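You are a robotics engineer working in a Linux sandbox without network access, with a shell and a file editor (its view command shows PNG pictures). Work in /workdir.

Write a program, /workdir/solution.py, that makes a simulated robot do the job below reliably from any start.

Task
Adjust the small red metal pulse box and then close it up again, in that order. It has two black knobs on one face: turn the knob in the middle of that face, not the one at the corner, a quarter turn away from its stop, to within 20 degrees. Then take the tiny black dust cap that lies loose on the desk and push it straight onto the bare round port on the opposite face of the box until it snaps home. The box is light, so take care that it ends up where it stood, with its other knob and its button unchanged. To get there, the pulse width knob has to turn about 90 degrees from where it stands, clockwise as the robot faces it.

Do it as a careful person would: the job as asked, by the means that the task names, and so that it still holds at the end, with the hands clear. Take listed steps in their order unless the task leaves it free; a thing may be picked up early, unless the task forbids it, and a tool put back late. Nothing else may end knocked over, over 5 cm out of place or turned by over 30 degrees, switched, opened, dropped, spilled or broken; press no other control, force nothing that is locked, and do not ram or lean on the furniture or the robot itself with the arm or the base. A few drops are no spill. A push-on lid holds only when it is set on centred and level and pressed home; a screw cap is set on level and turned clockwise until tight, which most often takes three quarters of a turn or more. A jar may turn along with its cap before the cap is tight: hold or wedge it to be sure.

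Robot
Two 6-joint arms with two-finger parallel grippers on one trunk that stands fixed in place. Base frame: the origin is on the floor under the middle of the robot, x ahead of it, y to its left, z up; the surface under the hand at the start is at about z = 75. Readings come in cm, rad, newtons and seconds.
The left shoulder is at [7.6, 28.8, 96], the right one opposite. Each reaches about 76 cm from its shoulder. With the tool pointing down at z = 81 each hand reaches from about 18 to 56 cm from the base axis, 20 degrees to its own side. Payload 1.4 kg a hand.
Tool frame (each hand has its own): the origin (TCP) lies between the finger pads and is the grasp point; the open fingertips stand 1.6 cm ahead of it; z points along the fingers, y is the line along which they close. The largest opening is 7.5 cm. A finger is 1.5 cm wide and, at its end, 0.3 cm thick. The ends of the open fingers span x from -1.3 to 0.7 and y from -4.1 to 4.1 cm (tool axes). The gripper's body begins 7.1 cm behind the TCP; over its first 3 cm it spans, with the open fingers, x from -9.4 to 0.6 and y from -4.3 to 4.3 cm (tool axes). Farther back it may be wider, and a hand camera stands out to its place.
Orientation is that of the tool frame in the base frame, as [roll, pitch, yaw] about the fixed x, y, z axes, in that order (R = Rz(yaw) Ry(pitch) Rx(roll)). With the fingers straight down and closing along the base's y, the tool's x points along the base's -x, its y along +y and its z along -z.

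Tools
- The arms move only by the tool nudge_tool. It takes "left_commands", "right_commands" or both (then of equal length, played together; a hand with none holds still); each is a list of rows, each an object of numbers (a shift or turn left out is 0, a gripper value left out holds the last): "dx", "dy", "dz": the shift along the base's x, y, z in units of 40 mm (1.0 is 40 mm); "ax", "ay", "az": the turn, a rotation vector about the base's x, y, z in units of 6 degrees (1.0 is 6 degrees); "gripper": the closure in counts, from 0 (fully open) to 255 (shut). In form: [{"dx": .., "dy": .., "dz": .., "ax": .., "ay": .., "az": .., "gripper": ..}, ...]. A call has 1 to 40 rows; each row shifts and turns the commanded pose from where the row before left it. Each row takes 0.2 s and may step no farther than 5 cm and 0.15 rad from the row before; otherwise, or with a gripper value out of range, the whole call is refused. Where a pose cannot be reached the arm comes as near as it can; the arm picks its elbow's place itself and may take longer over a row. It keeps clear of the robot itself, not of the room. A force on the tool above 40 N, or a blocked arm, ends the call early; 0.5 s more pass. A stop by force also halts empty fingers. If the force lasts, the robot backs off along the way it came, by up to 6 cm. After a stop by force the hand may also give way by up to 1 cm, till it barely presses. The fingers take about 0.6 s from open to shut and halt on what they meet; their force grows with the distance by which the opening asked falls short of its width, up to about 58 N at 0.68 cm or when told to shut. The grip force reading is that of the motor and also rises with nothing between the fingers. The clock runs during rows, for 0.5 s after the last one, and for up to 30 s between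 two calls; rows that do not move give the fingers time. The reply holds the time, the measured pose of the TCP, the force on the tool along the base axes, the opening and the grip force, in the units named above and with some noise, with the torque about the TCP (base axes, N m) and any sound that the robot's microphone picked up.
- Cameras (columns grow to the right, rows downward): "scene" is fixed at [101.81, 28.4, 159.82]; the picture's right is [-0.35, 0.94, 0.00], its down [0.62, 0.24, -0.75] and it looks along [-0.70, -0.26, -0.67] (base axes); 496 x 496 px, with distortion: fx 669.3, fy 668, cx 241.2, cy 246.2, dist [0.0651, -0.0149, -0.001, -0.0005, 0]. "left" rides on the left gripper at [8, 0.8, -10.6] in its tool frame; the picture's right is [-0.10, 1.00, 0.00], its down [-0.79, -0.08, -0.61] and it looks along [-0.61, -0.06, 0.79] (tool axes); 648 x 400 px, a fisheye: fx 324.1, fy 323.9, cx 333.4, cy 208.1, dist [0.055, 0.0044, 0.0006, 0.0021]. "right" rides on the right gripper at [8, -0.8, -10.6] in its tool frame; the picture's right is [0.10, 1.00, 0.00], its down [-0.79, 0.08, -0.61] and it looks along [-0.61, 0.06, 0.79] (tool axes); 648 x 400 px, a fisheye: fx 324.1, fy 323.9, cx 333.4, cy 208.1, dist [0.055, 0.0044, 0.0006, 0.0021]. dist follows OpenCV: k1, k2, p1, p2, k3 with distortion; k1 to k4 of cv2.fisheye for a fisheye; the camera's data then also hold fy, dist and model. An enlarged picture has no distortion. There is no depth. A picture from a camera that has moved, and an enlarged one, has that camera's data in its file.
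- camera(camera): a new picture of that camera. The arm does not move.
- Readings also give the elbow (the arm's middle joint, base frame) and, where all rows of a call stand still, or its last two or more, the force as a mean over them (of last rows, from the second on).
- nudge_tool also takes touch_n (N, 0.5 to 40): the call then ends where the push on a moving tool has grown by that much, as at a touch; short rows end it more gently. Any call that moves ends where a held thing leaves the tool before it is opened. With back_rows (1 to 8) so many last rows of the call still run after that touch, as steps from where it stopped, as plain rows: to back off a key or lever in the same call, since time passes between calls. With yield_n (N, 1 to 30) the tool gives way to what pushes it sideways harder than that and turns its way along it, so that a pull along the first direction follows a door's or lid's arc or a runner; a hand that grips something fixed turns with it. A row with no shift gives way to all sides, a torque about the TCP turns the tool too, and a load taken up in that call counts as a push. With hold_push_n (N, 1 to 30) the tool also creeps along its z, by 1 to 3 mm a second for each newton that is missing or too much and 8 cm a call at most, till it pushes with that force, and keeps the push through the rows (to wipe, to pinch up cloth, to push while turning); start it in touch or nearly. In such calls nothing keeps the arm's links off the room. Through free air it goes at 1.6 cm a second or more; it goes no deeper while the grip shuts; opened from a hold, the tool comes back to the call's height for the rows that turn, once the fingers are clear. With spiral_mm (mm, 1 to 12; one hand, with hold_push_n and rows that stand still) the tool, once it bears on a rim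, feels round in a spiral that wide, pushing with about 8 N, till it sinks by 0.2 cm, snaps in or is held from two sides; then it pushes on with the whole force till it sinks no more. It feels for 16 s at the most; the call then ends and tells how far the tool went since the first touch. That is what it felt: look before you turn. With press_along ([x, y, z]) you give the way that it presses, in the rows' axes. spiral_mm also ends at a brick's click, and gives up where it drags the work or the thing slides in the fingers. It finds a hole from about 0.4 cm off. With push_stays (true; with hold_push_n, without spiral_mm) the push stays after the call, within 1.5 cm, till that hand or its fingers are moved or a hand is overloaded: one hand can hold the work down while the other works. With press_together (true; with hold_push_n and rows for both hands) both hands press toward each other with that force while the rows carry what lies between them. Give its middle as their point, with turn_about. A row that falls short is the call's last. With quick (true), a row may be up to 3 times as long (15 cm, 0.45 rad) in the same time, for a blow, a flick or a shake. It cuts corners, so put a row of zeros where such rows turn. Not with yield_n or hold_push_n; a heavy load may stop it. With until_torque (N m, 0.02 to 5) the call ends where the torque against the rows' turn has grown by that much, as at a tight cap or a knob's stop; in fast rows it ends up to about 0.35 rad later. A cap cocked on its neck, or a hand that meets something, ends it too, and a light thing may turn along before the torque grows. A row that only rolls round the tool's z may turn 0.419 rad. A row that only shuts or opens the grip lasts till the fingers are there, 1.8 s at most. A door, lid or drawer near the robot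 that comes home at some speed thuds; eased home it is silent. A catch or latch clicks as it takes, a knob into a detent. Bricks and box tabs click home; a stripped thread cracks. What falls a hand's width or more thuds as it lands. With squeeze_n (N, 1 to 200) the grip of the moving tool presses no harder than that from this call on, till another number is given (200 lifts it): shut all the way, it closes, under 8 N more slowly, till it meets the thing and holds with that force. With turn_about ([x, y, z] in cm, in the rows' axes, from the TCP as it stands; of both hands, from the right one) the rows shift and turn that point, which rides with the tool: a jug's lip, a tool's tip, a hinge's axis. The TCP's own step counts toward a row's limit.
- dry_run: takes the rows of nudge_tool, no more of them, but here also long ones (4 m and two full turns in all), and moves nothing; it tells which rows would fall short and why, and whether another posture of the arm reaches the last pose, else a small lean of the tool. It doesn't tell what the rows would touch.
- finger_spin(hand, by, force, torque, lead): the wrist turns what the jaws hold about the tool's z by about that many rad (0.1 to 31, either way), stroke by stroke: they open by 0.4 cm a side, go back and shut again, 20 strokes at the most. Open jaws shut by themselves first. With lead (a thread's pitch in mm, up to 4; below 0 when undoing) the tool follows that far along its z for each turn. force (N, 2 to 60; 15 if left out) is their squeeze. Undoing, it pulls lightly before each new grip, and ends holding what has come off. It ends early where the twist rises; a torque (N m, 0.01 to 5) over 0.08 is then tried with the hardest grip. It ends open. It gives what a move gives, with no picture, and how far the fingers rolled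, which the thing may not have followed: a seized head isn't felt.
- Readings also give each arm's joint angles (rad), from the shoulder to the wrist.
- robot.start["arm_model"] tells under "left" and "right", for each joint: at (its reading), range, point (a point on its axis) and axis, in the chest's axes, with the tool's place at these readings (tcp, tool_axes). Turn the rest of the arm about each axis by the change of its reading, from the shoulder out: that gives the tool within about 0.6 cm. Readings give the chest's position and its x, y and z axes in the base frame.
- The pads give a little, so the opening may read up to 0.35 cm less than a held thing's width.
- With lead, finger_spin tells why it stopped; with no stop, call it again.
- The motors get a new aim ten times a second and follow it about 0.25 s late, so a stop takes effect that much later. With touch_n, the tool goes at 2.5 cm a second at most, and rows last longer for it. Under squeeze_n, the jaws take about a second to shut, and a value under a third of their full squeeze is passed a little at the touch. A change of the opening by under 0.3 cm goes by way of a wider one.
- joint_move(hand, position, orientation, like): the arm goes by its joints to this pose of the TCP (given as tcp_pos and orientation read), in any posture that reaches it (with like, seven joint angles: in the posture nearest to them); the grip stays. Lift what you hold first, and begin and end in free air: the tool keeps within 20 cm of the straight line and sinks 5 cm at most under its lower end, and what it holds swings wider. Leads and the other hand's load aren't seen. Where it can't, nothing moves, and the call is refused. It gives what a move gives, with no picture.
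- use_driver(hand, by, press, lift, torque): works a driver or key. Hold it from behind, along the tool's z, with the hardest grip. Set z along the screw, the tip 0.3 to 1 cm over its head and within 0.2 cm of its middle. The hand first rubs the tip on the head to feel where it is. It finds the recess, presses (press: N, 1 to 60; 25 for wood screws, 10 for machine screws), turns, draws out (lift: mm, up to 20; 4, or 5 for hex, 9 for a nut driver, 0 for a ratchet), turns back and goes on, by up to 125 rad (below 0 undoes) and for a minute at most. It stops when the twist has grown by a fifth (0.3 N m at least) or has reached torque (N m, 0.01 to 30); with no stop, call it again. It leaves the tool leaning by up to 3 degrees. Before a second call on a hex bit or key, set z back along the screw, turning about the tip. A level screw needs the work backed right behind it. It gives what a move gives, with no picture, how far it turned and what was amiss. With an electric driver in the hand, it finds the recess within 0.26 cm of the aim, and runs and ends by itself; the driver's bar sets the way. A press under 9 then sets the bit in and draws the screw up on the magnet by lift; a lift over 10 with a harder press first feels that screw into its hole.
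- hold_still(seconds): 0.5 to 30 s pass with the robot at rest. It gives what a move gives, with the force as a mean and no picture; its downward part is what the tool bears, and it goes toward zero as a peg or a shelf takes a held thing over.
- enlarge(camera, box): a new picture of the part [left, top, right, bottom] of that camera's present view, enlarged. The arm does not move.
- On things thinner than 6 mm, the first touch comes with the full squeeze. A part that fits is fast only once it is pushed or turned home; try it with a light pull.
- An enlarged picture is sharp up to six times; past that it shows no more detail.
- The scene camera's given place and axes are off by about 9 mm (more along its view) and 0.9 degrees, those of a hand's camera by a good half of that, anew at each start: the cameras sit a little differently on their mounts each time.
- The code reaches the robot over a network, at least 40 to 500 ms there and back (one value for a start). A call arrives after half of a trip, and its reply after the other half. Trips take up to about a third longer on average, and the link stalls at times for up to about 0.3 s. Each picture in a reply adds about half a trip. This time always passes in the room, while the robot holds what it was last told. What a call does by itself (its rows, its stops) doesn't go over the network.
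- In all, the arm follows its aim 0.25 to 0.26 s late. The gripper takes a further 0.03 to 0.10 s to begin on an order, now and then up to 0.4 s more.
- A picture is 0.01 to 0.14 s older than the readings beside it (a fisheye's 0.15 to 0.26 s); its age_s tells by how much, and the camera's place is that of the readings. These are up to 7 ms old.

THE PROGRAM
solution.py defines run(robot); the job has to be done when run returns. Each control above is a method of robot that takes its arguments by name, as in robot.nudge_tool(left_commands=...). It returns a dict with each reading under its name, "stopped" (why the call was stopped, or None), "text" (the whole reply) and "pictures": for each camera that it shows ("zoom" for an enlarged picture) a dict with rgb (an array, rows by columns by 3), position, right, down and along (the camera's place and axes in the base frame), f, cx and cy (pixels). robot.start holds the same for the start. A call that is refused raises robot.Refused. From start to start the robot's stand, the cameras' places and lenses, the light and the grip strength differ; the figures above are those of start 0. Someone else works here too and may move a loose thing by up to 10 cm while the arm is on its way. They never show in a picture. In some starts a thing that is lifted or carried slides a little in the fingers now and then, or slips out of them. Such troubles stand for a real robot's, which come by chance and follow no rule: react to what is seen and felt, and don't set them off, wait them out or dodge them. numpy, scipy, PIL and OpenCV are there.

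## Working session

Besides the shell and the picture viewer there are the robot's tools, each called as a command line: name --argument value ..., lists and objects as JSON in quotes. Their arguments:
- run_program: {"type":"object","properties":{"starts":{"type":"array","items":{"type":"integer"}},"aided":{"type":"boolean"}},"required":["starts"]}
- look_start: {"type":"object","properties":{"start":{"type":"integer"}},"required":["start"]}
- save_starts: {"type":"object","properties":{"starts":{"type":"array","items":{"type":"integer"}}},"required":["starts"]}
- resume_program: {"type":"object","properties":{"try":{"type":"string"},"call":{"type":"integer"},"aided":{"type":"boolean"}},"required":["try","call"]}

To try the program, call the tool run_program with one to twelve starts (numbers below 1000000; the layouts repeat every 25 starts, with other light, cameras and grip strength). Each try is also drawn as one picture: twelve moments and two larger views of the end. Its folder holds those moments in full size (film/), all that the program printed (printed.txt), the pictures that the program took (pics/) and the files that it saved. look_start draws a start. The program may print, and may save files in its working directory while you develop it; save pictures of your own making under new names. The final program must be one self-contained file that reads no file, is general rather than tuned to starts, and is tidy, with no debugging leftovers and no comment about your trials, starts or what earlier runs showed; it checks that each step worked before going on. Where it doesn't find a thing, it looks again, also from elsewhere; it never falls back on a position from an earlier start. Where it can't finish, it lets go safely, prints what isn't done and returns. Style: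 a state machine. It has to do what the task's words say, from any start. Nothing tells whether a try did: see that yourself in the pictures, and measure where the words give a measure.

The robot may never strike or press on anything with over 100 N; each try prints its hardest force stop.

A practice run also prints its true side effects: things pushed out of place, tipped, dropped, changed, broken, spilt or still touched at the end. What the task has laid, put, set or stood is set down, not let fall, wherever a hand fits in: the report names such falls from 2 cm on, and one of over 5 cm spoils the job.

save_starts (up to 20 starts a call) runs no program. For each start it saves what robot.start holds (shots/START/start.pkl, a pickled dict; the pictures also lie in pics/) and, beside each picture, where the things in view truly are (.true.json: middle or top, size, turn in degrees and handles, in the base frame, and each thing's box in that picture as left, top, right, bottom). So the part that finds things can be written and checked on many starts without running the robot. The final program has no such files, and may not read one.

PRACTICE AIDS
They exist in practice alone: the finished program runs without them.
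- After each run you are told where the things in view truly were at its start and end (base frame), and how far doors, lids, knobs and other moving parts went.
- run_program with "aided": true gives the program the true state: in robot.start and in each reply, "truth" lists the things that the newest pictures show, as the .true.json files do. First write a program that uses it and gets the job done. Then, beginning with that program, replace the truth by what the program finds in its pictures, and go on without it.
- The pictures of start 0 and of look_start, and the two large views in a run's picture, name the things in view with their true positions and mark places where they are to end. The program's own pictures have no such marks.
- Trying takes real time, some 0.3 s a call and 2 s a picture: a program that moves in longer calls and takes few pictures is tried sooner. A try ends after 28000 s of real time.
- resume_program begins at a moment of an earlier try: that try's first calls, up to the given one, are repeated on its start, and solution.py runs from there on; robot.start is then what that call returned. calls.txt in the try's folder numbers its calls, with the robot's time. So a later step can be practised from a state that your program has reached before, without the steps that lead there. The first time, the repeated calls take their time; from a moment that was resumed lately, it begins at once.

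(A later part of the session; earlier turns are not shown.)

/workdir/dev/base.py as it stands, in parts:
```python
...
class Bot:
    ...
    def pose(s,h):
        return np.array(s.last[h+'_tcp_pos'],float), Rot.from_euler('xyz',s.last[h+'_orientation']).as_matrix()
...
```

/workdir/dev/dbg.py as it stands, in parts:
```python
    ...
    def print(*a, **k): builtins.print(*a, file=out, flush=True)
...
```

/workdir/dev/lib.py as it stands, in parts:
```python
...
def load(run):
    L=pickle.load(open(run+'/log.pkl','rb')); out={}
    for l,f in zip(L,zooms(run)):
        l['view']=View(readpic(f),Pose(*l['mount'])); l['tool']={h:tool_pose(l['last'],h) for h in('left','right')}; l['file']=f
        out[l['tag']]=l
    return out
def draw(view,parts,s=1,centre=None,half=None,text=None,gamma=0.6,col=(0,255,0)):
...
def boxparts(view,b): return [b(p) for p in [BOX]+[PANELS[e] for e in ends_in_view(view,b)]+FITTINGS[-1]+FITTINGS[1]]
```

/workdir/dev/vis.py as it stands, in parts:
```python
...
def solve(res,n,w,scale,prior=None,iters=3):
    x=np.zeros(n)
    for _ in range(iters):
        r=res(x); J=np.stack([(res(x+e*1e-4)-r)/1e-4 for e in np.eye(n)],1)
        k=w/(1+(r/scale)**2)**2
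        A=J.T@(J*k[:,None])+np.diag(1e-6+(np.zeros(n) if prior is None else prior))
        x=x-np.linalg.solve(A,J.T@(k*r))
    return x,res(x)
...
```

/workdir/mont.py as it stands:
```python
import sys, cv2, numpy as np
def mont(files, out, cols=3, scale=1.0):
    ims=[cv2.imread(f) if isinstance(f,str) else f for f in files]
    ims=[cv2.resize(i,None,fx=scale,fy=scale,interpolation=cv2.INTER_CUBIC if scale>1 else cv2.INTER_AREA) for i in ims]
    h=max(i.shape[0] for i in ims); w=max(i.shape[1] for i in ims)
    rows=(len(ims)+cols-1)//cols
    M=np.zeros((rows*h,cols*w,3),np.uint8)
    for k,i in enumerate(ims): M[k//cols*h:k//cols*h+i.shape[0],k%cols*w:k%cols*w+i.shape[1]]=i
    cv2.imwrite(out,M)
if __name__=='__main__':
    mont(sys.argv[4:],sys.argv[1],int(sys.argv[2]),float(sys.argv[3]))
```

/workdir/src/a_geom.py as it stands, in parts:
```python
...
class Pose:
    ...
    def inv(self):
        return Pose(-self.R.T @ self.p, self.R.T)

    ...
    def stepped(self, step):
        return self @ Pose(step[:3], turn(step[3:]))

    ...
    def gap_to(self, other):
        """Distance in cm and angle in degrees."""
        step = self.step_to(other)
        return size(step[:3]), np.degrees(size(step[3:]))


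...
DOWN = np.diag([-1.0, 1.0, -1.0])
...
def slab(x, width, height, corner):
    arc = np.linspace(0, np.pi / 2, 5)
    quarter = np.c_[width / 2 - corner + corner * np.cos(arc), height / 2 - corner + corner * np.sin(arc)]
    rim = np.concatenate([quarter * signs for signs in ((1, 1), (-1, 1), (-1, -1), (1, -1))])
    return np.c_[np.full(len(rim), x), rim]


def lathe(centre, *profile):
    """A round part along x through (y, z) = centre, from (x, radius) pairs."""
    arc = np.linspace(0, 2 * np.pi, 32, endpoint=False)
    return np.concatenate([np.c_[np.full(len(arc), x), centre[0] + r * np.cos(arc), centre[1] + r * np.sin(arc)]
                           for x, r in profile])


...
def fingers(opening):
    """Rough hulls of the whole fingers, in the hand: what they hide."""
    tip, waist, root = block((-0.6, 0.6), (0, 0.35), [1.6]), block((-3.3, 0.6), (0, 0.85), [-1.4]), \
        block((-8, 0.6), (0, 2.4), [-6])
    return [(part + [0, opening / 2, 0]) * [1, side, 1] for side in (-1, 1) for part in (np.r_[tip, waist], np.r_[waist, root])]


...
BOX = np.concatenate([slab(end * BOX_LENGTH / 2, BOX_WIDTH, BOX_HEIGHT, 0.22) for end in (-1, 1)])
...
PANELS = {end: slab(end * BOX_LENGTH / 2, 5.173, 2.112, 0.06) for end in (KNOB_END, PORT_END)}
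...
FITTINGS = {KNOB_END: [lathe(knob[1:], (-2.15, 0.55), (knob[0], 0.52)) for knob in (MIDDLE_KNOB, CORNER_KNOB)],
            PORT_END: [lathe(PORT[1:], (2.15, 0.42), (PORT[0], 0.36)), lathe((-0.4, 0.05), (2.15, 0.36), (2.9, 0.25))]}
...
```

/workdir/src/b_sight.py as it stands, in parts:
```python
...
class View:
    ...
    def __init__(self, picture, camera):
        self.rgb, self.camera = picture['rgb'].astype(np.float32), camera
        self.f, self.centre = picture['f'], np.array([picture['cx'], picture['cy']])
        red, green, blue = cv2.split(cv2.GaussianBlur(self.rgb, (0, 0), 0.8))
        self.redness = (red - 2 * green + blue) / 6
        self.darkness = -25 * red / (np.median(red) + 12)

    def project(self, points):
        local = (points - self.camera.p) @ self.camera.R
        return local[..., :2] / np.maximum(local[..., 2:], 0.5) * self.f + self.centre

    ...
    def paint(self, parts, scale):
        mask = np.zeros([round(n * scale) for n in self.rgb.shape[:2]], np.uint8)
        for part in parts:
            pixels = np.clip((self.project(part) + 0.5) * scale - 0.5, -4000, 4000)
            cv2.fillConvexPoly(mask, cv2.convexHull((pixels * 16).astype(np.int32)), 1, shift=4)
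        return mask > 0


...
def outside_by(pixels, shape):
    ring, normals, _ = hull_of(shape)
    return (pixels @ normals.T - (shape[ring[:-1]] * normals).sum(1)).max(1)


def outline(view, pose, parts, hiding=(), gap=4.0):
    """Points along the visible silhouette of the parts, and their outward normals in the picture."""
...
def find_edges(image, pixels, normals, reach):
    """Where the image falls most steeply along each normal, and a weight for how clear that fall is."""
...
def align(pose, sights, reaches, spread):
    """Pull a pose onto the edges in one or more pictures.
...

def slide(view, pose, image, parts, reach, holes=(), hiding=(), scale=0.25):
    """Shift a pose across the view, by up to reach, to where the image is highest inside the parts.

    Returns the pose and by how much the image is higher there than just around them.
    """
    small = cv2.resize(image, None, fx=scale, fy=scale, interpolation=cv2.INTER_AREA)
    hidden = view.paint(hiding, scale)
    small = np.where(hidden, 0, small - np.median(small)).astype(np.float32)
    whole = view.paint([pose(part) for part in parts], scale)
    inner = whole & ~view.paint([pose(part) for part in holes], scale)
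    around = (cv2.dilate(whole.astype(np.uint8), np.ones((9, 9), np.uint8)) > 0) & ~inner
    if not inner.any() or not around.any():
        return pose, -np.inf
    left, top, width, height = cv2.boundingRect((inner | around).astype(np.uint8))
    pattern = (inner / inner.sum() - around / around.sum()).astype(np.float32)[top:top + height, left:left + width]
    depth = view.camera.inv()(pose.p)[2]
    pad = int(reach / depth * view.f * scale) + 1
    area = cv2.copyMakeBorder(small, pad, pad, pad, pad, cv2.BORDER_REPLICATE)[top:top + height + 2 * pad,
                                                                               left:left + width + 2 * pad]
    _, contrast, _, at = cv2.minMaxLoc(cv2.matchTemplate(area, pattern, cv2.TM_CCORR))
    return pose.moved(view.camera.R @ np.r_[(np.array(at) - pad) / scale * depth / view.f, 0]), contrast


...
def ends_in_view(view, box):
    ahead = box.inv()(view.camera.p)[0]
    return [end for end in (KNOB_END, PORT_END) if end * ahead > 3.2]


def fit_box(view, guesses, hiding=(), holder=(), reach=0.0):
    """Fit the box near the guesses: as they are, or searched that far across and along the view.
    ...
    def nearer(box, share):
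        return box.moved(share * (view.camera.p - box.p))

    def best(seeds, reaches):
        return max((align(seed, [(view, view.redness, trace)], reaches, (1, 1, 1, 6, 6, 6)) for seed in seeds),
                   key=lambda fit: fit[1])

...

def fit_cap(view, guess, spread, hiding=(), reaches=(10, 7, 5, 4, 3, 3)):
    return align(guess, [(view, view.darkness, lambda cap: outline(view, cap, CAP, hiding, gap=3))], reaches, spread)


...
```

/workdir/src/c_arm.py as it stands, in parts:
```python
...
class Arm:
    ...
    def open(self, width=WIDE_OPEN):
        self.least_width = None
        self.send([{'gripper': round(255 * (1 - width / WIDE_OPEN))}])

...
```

View /workdir/v/a.png

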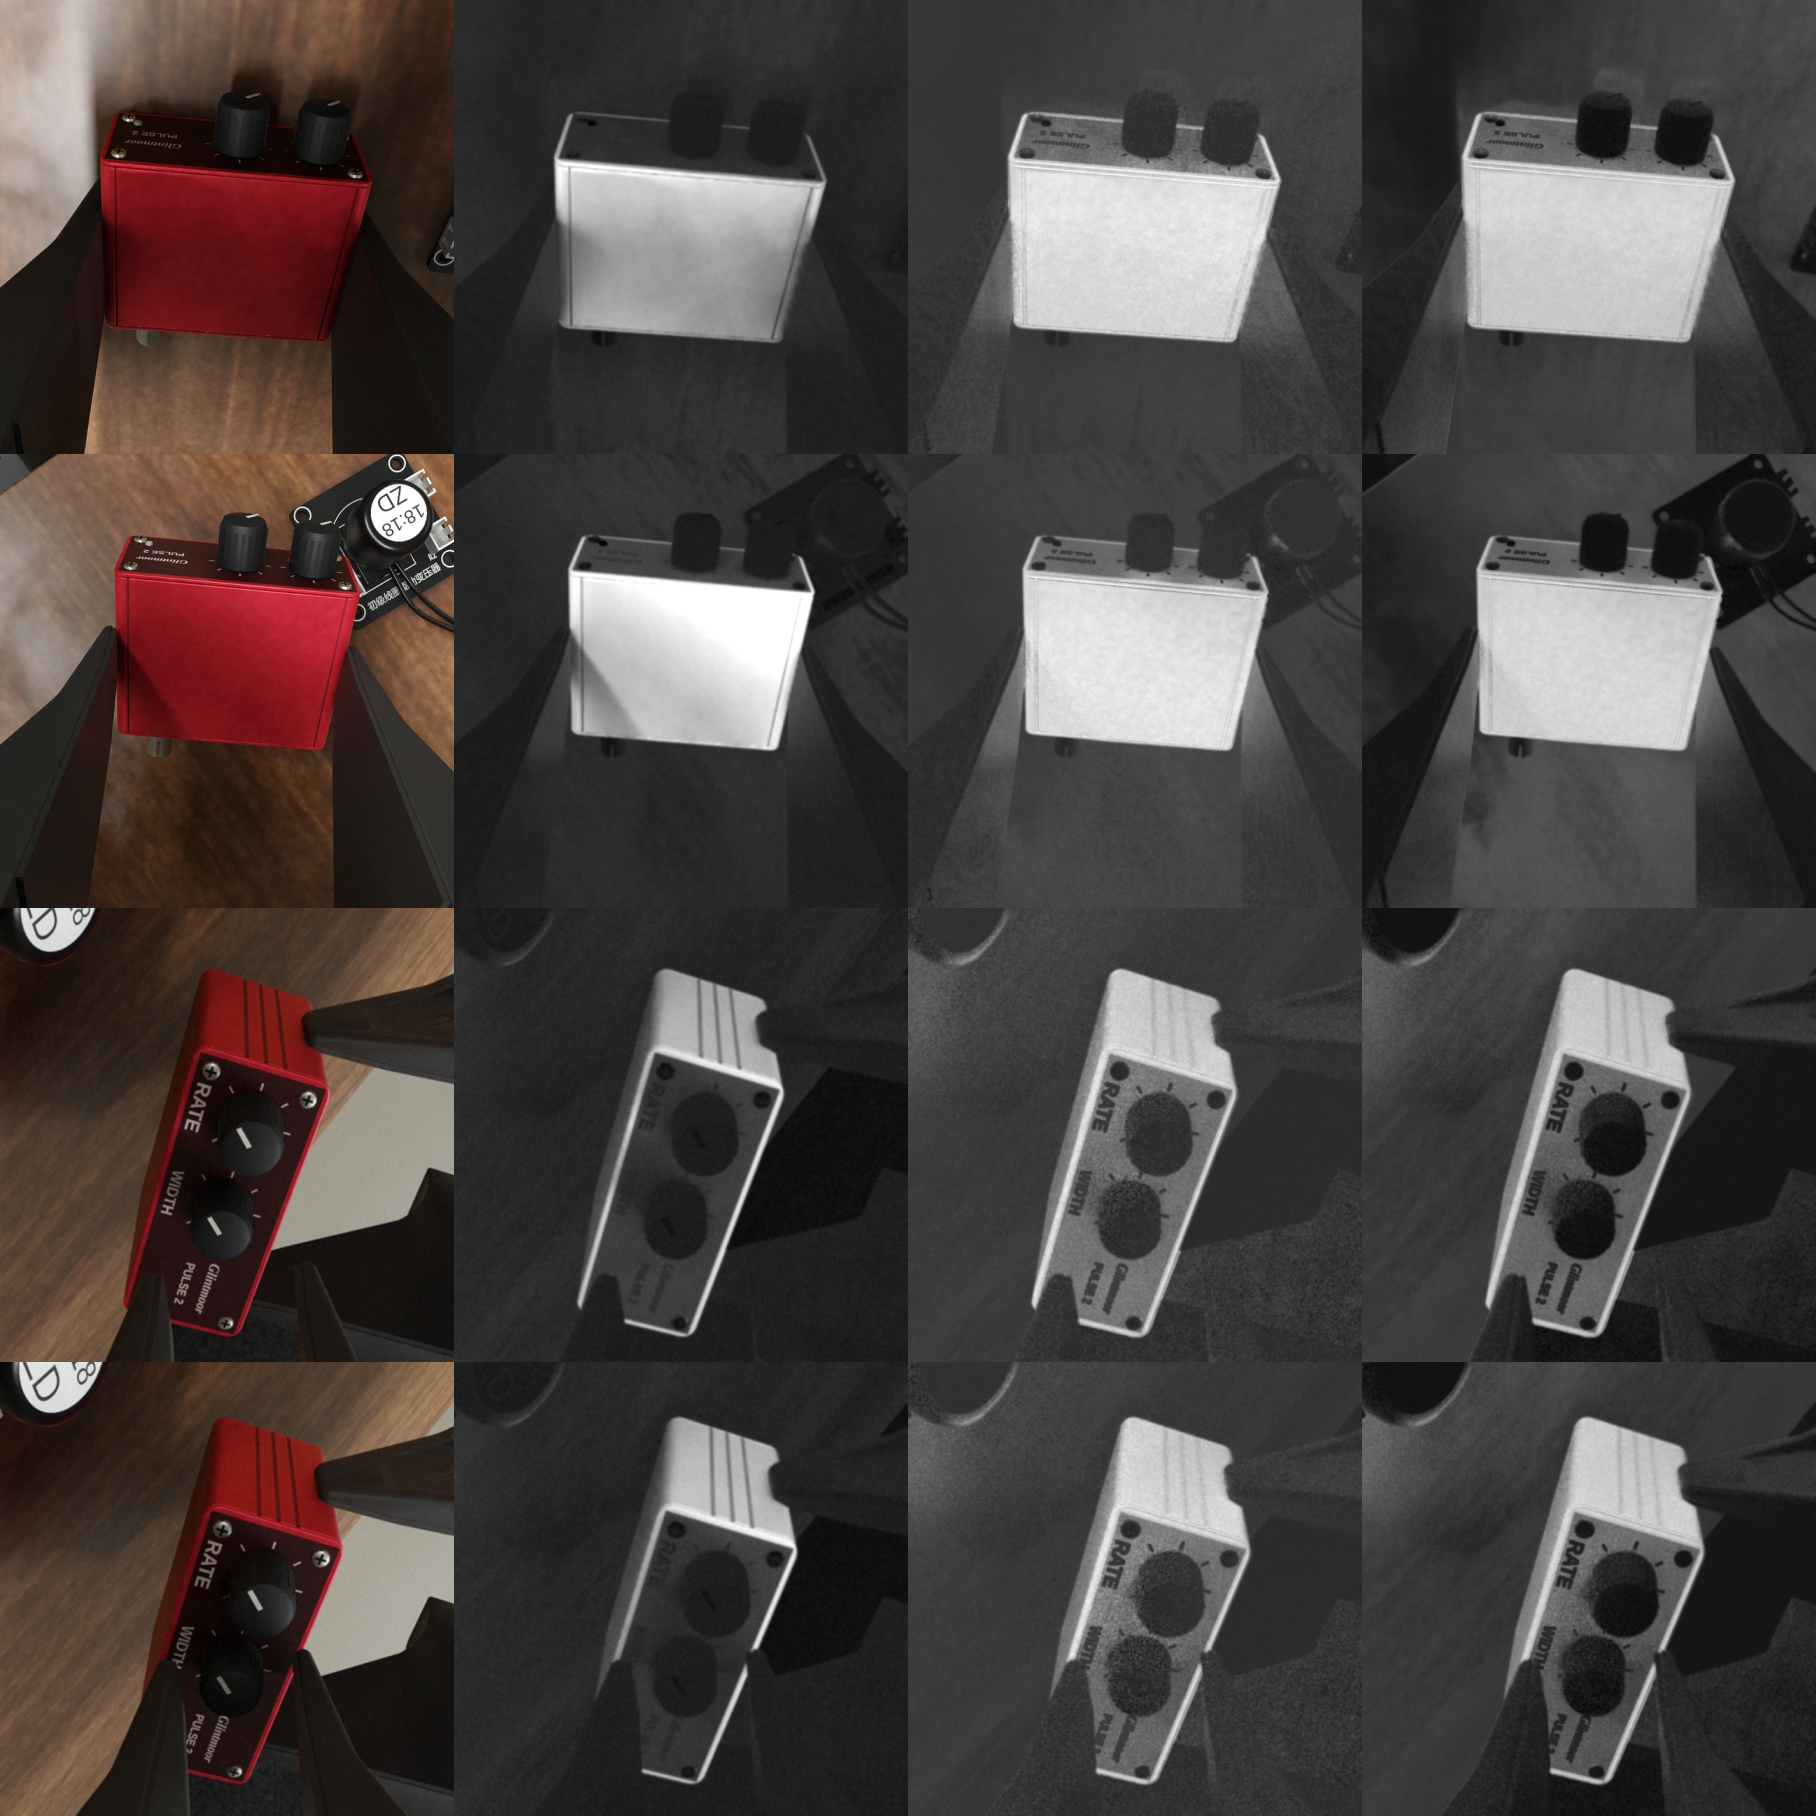

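```bash
cd /workdir && python - <<'E'
s=open('src/b_sight.py').read()
s=s.replace("""        self.redness = (red - 2 * green + blue) / 6
""","""        self.redness = (red - 2 * green + blue) / 5
        self.tint = 150 * self.redness / (red + green + blue + 20)
""")
s=s.replace("def slide(view, pose, image, parts, reach, holes=(), hiding=(), scale=0.25):","def slide(view, pose, image, parts, reach, hiding=(), scale=0.25):")
s=s.replace("""    whole = view.paint([pose(part) for part in parts], scale)
    inner = whole & ~view.paint([pose(part) for part in holes], scale)
    around = (cv2.dilate(whole.astype(np.uint8)""","""    inner = view.paint([pose(part) for part in parts], scale)
    around = (cv2.dilate(inner.astype(np.uint8)""")
a=s.index("    def best(seeds, reaches):"); b=s.index("def fit_cap")
s=s[:a]+'''    def best(seeds, reaches, image=view.tint):
        return max((align(seed, [(view, image, trace)], reaches, (1, 1, 1, 6, 6, 6)) for seed in seeds), key=lambda fit: fit[1])

    if reach:
        seeds = [slide(view, nearer(guess, share), np.clip(view.tint, 4, 11), [BOX], reach, hiding)
                 for guess in guesses for share in (-0.16, -0.08, 0, 0.08, 0.16)]
        guesses = [seed for seed, _ in sorted(seeds, key=lambda seed: -seed[1])[:6]]
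    fit = best(guesses, (24, 16, 16, 10, 10, 6, 4, 3))
    for _ in range(2):
        seeds = [fit[0]] + [nearer(fit[0], share) for share in (-0.06, 0.06)]
        seeds += [fit[0].stepped(np.r_[0, 0, 0, sign * 0.14 * axis]) for axis in np.eye(3) for sign in (-1, 1)]
        fit = max(fit, best(seeds, (20, 12, 8, 5, 3, 3)), key=lambda one: one[1])
    return best([fit[0]], (3, 3, 2, 2), view.redness)


'''+s[b:]
open('src/b_sight.py','w').write(s)
E
cat > an.py <<'E'
exec(open('dev/lib.py').read())
rng=np.random.default_rng(0)
L=load('runs/010_start0'); ims=[]
G=None
for t,l in L.items():
    f=[x for x in l['fits'] if x[0]=='box']
    if not f: continue
    v=l['view']; g0=Pose(*f[-1][1:3]); hid=fingers(l['last'][l['h']+'_width']); hold=[G(p) for p in fingers(5.3)] if l['h']=='left' else []
    R=[]; t0=time.time()
    for k in range(5):
        g=g0.stepped(np.r_[rng.normal(0,1,3),rng.normal(0,.08,3)]*(k>0))
        R.append(fit_box(v,[g],hid,hold,3*(k>0)))
    b,sc=max(R,key=lambda r:r[1])
    if l['h']=='right': G=b.inv()
    print(t,b.inv(),[(round(r[1],2),round(b.gap_to(r[0])[0],2)) for r in R],round((time.time()-t0)/5,1))
    if t in(22,29,57): ims.append(draw(v,boxparts(v,b)[:4],1))
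keep=pickle.load(open('v/keep.pkl','rb'))
for (s,t),k in keep.items():
    if t not in('kl2','pl0','pl2'): continue
    l=load(f'runs/008_start{s}')[t]; v=l['view']; v.camera=Pose(*k[4:]).inv()@v.camera; g0=Pose(*k[:2]); G=Pose(*k[2:4])
    hid=fingers(l['last']['left_width']); hold=[G(p) for p in fingers(5.3)]; R=[]
    for k in range(5):
        g=g0.stepped(np.r_[rng.normal(0,1,3),rng.normal(0,.08,3)]*(k>0))
        R.append(fit_box(v,[g],hid,hold,3*(k>0)))
    b,sc=max(R,key=lambda r:r[1])
    print(s,t,b.inv(),[(round(r[1],2),round(b.gap_to(r[0])[0],2)) for r in R])
    if t=='pl2' and s in(0,12,22): ims.append(draw(v,[b(x) for x in [BOX,PANELS[1]]+FITTINGS[1]],2,b([2,-1,0]),324))
mont(ims,'v/a.png',3,1)
E
python an.py
```

```text
2 <[-2.74 -5.35 20.88] [   1.2 -179.2   -0.3]> [(0.77, 0.0), (0.77, 0.0), (0.77, 0.0), (0.77, 0.0), (0.77, 0.0)] 0.6
7 <[ 0.45 -0.29  7.27] [ -0.1 179.9  -0.3]> [(0.78, 0.0), (0.78, 0.0), (0.78, 0.0), (0.78, 0.0), (0.78, 0.0)] 0.7
10 <[-0.12  0.01  3.59] [  0.3 179.8  -0.2]> [(0.79, 0.0), (0.79, 0.0), (0.79, 0.0), (0.79, 0.0), (0.79, 0.0)] 0.7
12 <[-0.2  -0.05  1.8 ] [  -0.4 -179.3    0.4]> [(0.75, 0.0), (0.75, 0.0), (0.75, 0.0), (0.75, 0.0), (0.75, 0.0)] 0.5
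14 <[-0.25 -0.03  0.76] [   0.2 -179.6   -0.2]> [(0.78, 0.0), (0.78, 0.0), (0.78, 0.0), (0.78, 0.0), (0.78, 0.0)] 0.5
16 <[-0.26 -0.01  0.76] [   0.4 -179.6   -0.4]> [(0.74, 0.0), (0.75, 0.0), (0.74, 0.0), (0.74, 0.0), (0.74, 0.0)] 0.7
22 <[-0.13  0.02  2.38] [  -0.4 -178.5    1.6]> [(0.81, 0.0), (0.81, 0.0), (0.81, 0.0), (0.81, 0.0), (0.81, 0.0)] 0.6
26 <[-9.92  3.36 -1.79] [64.7 77.1 63.9]> [(0.71, 0.0), (0.64, 0.18), (0.7, 0.02), (0.71, 0.01), (0.64, 0.18)] 0.4
29 <[-6.81  0.22  0.12] [51.8 78.2 52.8]> [(0.62, 0.0), (0.62, 0.0), (0.62, 0.0), (0.62, 0.0), (0.62, 0.0)] 0.6
35 <[-5.37 -0.19 -0.16] [50.4 75.3 53.8]> [(0.66, 0.0), (0.66, 0.0), (0.66, 0.0), (0.66, 0.0), (0.66, 0.0)] 0.6
46 <[-5.63  0.08  0.05] [52.1 78.7 52. ]> [(0.65, 0.0), (0.65, 0.0), (0.65, 0.0), (0.65, 0.0), (0.65, 0.0)] 0.6
57 <[-4.27 -0.02  0.14] [52.  78.5 52.1]> [(0.63, 0.0), (0.63, 0.0), (0.63, 0.0), (0.37, 2.36), (0.63, 0.0)] 0.6
0 kl2 <[-6.75  0.01 -0.2 ] [52.7 77.4 52.9]> [(0.71, 0.0), (0.71, 0.0), (0.71, 0.0), (0.71, 0.0), (0.71, 0.0)]
0 pl0 <[ 9.05 -2.48 -0.41] [ 68.1 -72.8 -66.6]> [(0.82, 0.0), (0.82, 0.0), (0.82, 0.0), (0.82, 0.0), (0.82, 0.01)]
0 pl2 <[ 6.8  -1.65 -0.13] [ 70.6 -71.4 -68.2]> [(0.84, 0.0), (0.84, 0.0), (0.84, 0.0), (0.84, 0.0), (0.84, 0.0)]
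4 kl2 <[-5.31  1.44 -0.7 ] [54.6 73.7 49. ]> [(0.8, 0.0), (0.8, 0.0), (0.8, 0.0), (0.8, 0.0), (0.8, 0.0)]
4 pl0 <[10.75 -2.1  -0.65] [ 63.9 -68.2 -62.2]> [(0.79, 0.0), (0.79, 0.0), (0.79, 0.0), (0.79, 0.0), (0.7, 0.16)]
4 pl2 <[ 8.09 -1.86 -0.61] [ 64.3 -67.  -61.1]> [(0.75, 0.0), (0.6, 0.95), (0.57, 0.4), (0.7, 0.03), (0.75, 0.0)]
6 kl2 <[-5.58 -0.59 -0.6 ] [52.4 77.3 53. ]> [(0.71, 0.0), (0.71, 0.0), (0.71, 0.0), (0.71, 0.0), (0.71, 0.0)]
6 pl0 <[10.65 -2.06  0.08] [ 65.7 -74.6 -69.9]> [(0.74, 0.0), (0.74, 0.0), (0.74, 0.0), (0.74, 0.0), (0.74, 0.0)]
6 pl2 <[ 7.76 -2.11 -0.12] [ 66.3 -74.1 -69.5]> [(0.89, 0.0), (0.89, 0.0), (0.89, 0.0), (0.89, 0.0), (0.89, 0.0)]
12 kl2 <[-6.92  0.18 -0.31] [53.  78.  52.3]> [(0.76, 0.0), (0.76, 0.0), (0.77, 0.0), (0.76, 0.0), (0.76, 0.0)]
12 pl0 <[ 8.06 -3.76 -0.16] [ 70.  -74.3 -69.7]> [(0.75, 0.05), (0.75, 0.05), (0.75, 0.05), (0.79, 0.0), (0.75, 0.05)]
12 pl2 <[ 6.95 -1.63 -0.02] [ 69.5 -72.8 -69.4]> [(0.87, 0.0), (0.87, 0.0), (0.87, 0.0), (0.87, 0.0), (0.87, 0.0)]
22 kl2 <[-6.32 -0.75 -0.24] [54.1 75.8 49.1]> [(0.73, 0.0), (0.73, 0.0), (0.73, 0.0), (0.73, 0.0), (0.73, 0.0)]
22 pl0 <[ 8.03 -3.   -1.09] [ 71.4 -79.2 -69.2]> [(0.73, 0.0), (0.73, 0.0), (0.69, 0.15), (0.73, 0.0), (0.73, 0.0)]
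22 pl2 <[ 6.07 -1.73  0.1 ] [ 69.2 -71.1 -69.7]> [(0.84, 0.0), (0.84, 0.0), (0.84, 0.0), (0.84, 0.0), (0.84, 0.0)]
```

View /workdir/v/a.png

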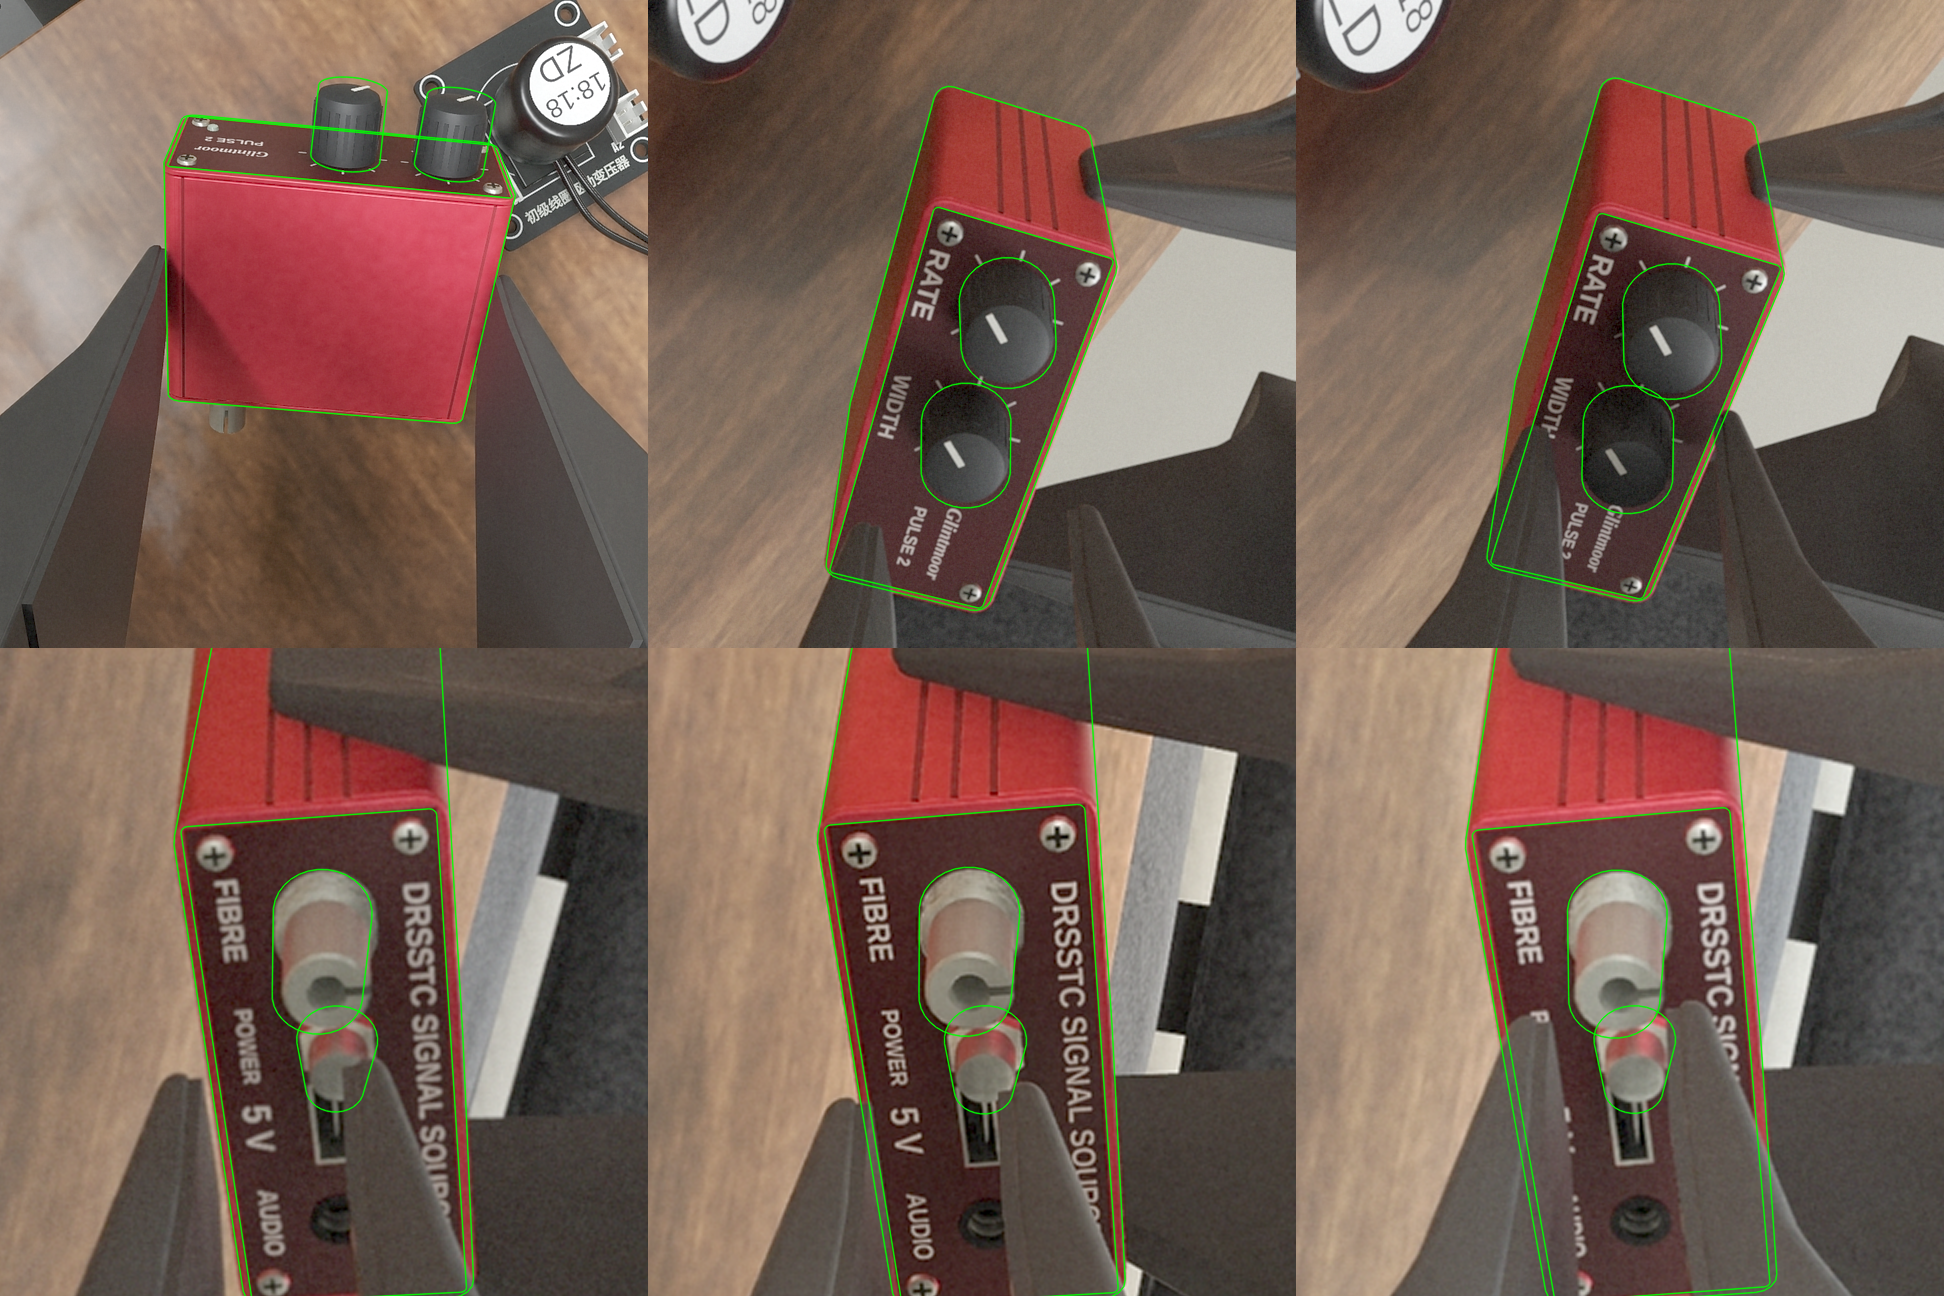

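```bash
cd /workdir && cat > an.py <<'E'
exec(open('dev/lib.py').read())
V=[]
L=load('runs/010_start0')
for t,l in L.items():
    f=[x for x in l['fits'] if x[0]=='box']
    if not f or t==26: continue
    v=l['view']; hid=fingers(l['last'][l['h']+'_width']); hold=[G(p) for p in fingers(5.3)] if l['h']=='left' else []
    b=fit_box(v,[Pose(*f[-1][1:3])],hid,hold)[0]
    if l['h']=='right': G=b.inv()
    V.append([v,b,hid,hold])
keep=pickle.load(open('v/keep.pkl','rb')); LL={s:load(f'runs/008_start{s}') for s in(0,4,6,12,22)}
for (s,t),k in keep.items():
    l=LL[s][t]; v=l['view']; v.camera=Pose(*k[4:]).inv()@v.camera; G=Pose(*k[2:4])
    hid=fingers(l['last']['left_width']); hold=[G(p) for p in fingers(5.3)]
    V.append([v,fit_box(v,[Pose(*k[:2])],hid,hold)[0],hid,hold])
for s in LL:
    for t in('pre','kr'):
        l=LL[s][t]; v=l['view']; hid=fingers(l['last']['right_width']); V.append([v,fit_box(v,[Pose([-.3,0,1],DOWN).inv()],hid,(),2)[0],hid,[]])
P0=dict(L=4.3,H=2.28,r=.22,ch=.02,px=2.18,pw=5.16,ph=2.12,pr=.06,pz=0,  py=-1.68,pzz=.08,ptip=3.47,prad=.34,rr=.41,rx=2.45,bias=0)
names=list(P0); sh=np.array(list(P0.values()))
def model(s):
    d=dict(zip(names,s)); W=5.3
    body=np.concatenate([slab(e*(d['L']/2-.06),W,d['H'],d['r']) for e in(-1,1)]+[slab(e*d['L']/2,W-2*d['ch'],d['H']-2*d['ch'],d['r']-d['ch']) for e in(-1,1)])
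    pan={e:slab(e*d['px'],d['pw'],d['ph'],d['pr'])+[0,0,d['pz']] for e in(-1,1)}
    c=(d['py'],d['pzz']); return body,pan,[lathe(c,(2.3,d['prad']),(d['ptip'],d['prad'])),lathe(c,(d['px'],d['rr']),(d['rx'],d['rr']))]
for it in range(9):
    n=len(sh); A=np.zeros((n+6*len(V),)*2); B=np.zeros(len(A)); tot=[]; body,pan,port=model(sh); reach=5 if it<4 else 3
    for k,(v,p,hid,hold) in enumerate(V):
        ends=ends_in_view(v,p); side=np.sign(p.inv()(v.camera.p)[1]); own=list(hid)+[p(x) for x in hold if x[0,1]*side>0]
        scr=own+[p(x) for e in ends for x in FITTINGS[e]]
        P,N=outline(v,p,[body],scr,3); Q0,w0=find_edges(v.redness*2,v.project(p(P)),N,reach); Q=[Q0]; w=[w0]
        for e in ends:
            P,N=outline(v,p,[pan[e]],scr,3); q,ww=find_edges(v.redness*2,v.project(p(P)),-N,reach); Q.append(q); w.append(ww)
        if 1 in ends:
            P,N=outline(v,p,port,own+[p(FITTINGS[1][1])],2); q,ww=find_edges(cv2.GaussianBlur(v.rgb[...,1],(0,0),.8)/4,v.project(p(P)),N,reach+1); Q.append(q); w.append(ww)
        w=np.concatenate(w)
        def res(s,x):
            b,pa,po=model(s); pp=p.stepped(x); pr=lambda a:v.project(pp(a))
            r=[outside_by(Q[0],pr(b))]+[outside_by(Q[1+i],pr(pa[e])) for i,e in enumerate(ends)]
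            if 1 in ends: r.append(np.min([outside_by(Q[-1],pr(a)) for a in po],0))
            return np.concatenate(r)
        r=res(sh,np.zeros(6))
        J=np.stack([(res(sh+e*1e-3,np.zeros(6))-r)/1e-3 for e in np.eye(n)]+[(res(sh,e*1e-3)-r)/1e-3 for e in np.eye(6)],1)
        ww=w/(1+(r/(reach/2.5))**2)**2; ix=np.r_[:n,n+6*k:n+6*k+6]
        A[np.ix_(ix,ix)]+=J.T@(J*ww[:,None]); B[ix]+=J.T@(ww*r); tot.append(np.abs(r))
    A+=np.diag(np.r_[np.full(n,300),np.tile([1,1,1,30,30,30],len(V))]); x=-np.linalg.solve(A,B)
    sh+=x[:n]
    for k,a in enumerate(V): a[1]=a[1].stepped(x[n+6*k:n+6*k+6])
print(dict(zip(names,sh.round(3).tolist())),np.median(np.concatenate(tot)))
print([round(float(np.mean(t<1.2)),2) for t in tot])
body,pan,port=model(sh); ims=[]
for k in(6,7,10,16,34,40):
    v,b=V[k][:2]; e=ends_in_view(v,b)[0]
    ims.append(draw(v,[b(x) for x in [body,pan[e]]+(port if e>0 else FITTINGS[-1])],2,b([2*e,-1*e,0]),324))
mont(ims,'v/a.png',3,1)
E
time python an.py
```

```text
{'L': 4.317, 'H': 2.298, 'r': 0.26, 'ch': 0.012, 'px': 2.135, 'pw': 5.109, 'ph': 2.088, 'pr': 0.059, 'pz': -0.002, 'py': -1.627, 'pzz': 0.041, 'ptip': 3.355, 'prad': 0.352, 'rr': 0.43, 'rx': 2.464, 'bias': 0.0} 0.14196435361829174
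[0.98, 0.99, 0.98, 0.91, 0.93, 0.9, 1.0, 0.97, 1.0, 1.0, 0.99, 0.99, 0.97, 1.0, 0.99, 1.0, 1.0, 0.8, 0.96, 0.95, 0.81, 0.77, 0.81, 0.97, 0.95, 0.98, 0.94, 0.94, 0.96, 0.94, 0.97, 1.0, 0.86, 0.87, 0.98, 0.95, 0.97, 0.99, 0.99, 1.0, 0.99, 0.94, 1.0, 0.93, 1.0, 0.92, 0.99, 0.94, 0.74, 0.95, 1.0]
real	0m39.963s
user	0m38.496s
sys	0m1.660s
```

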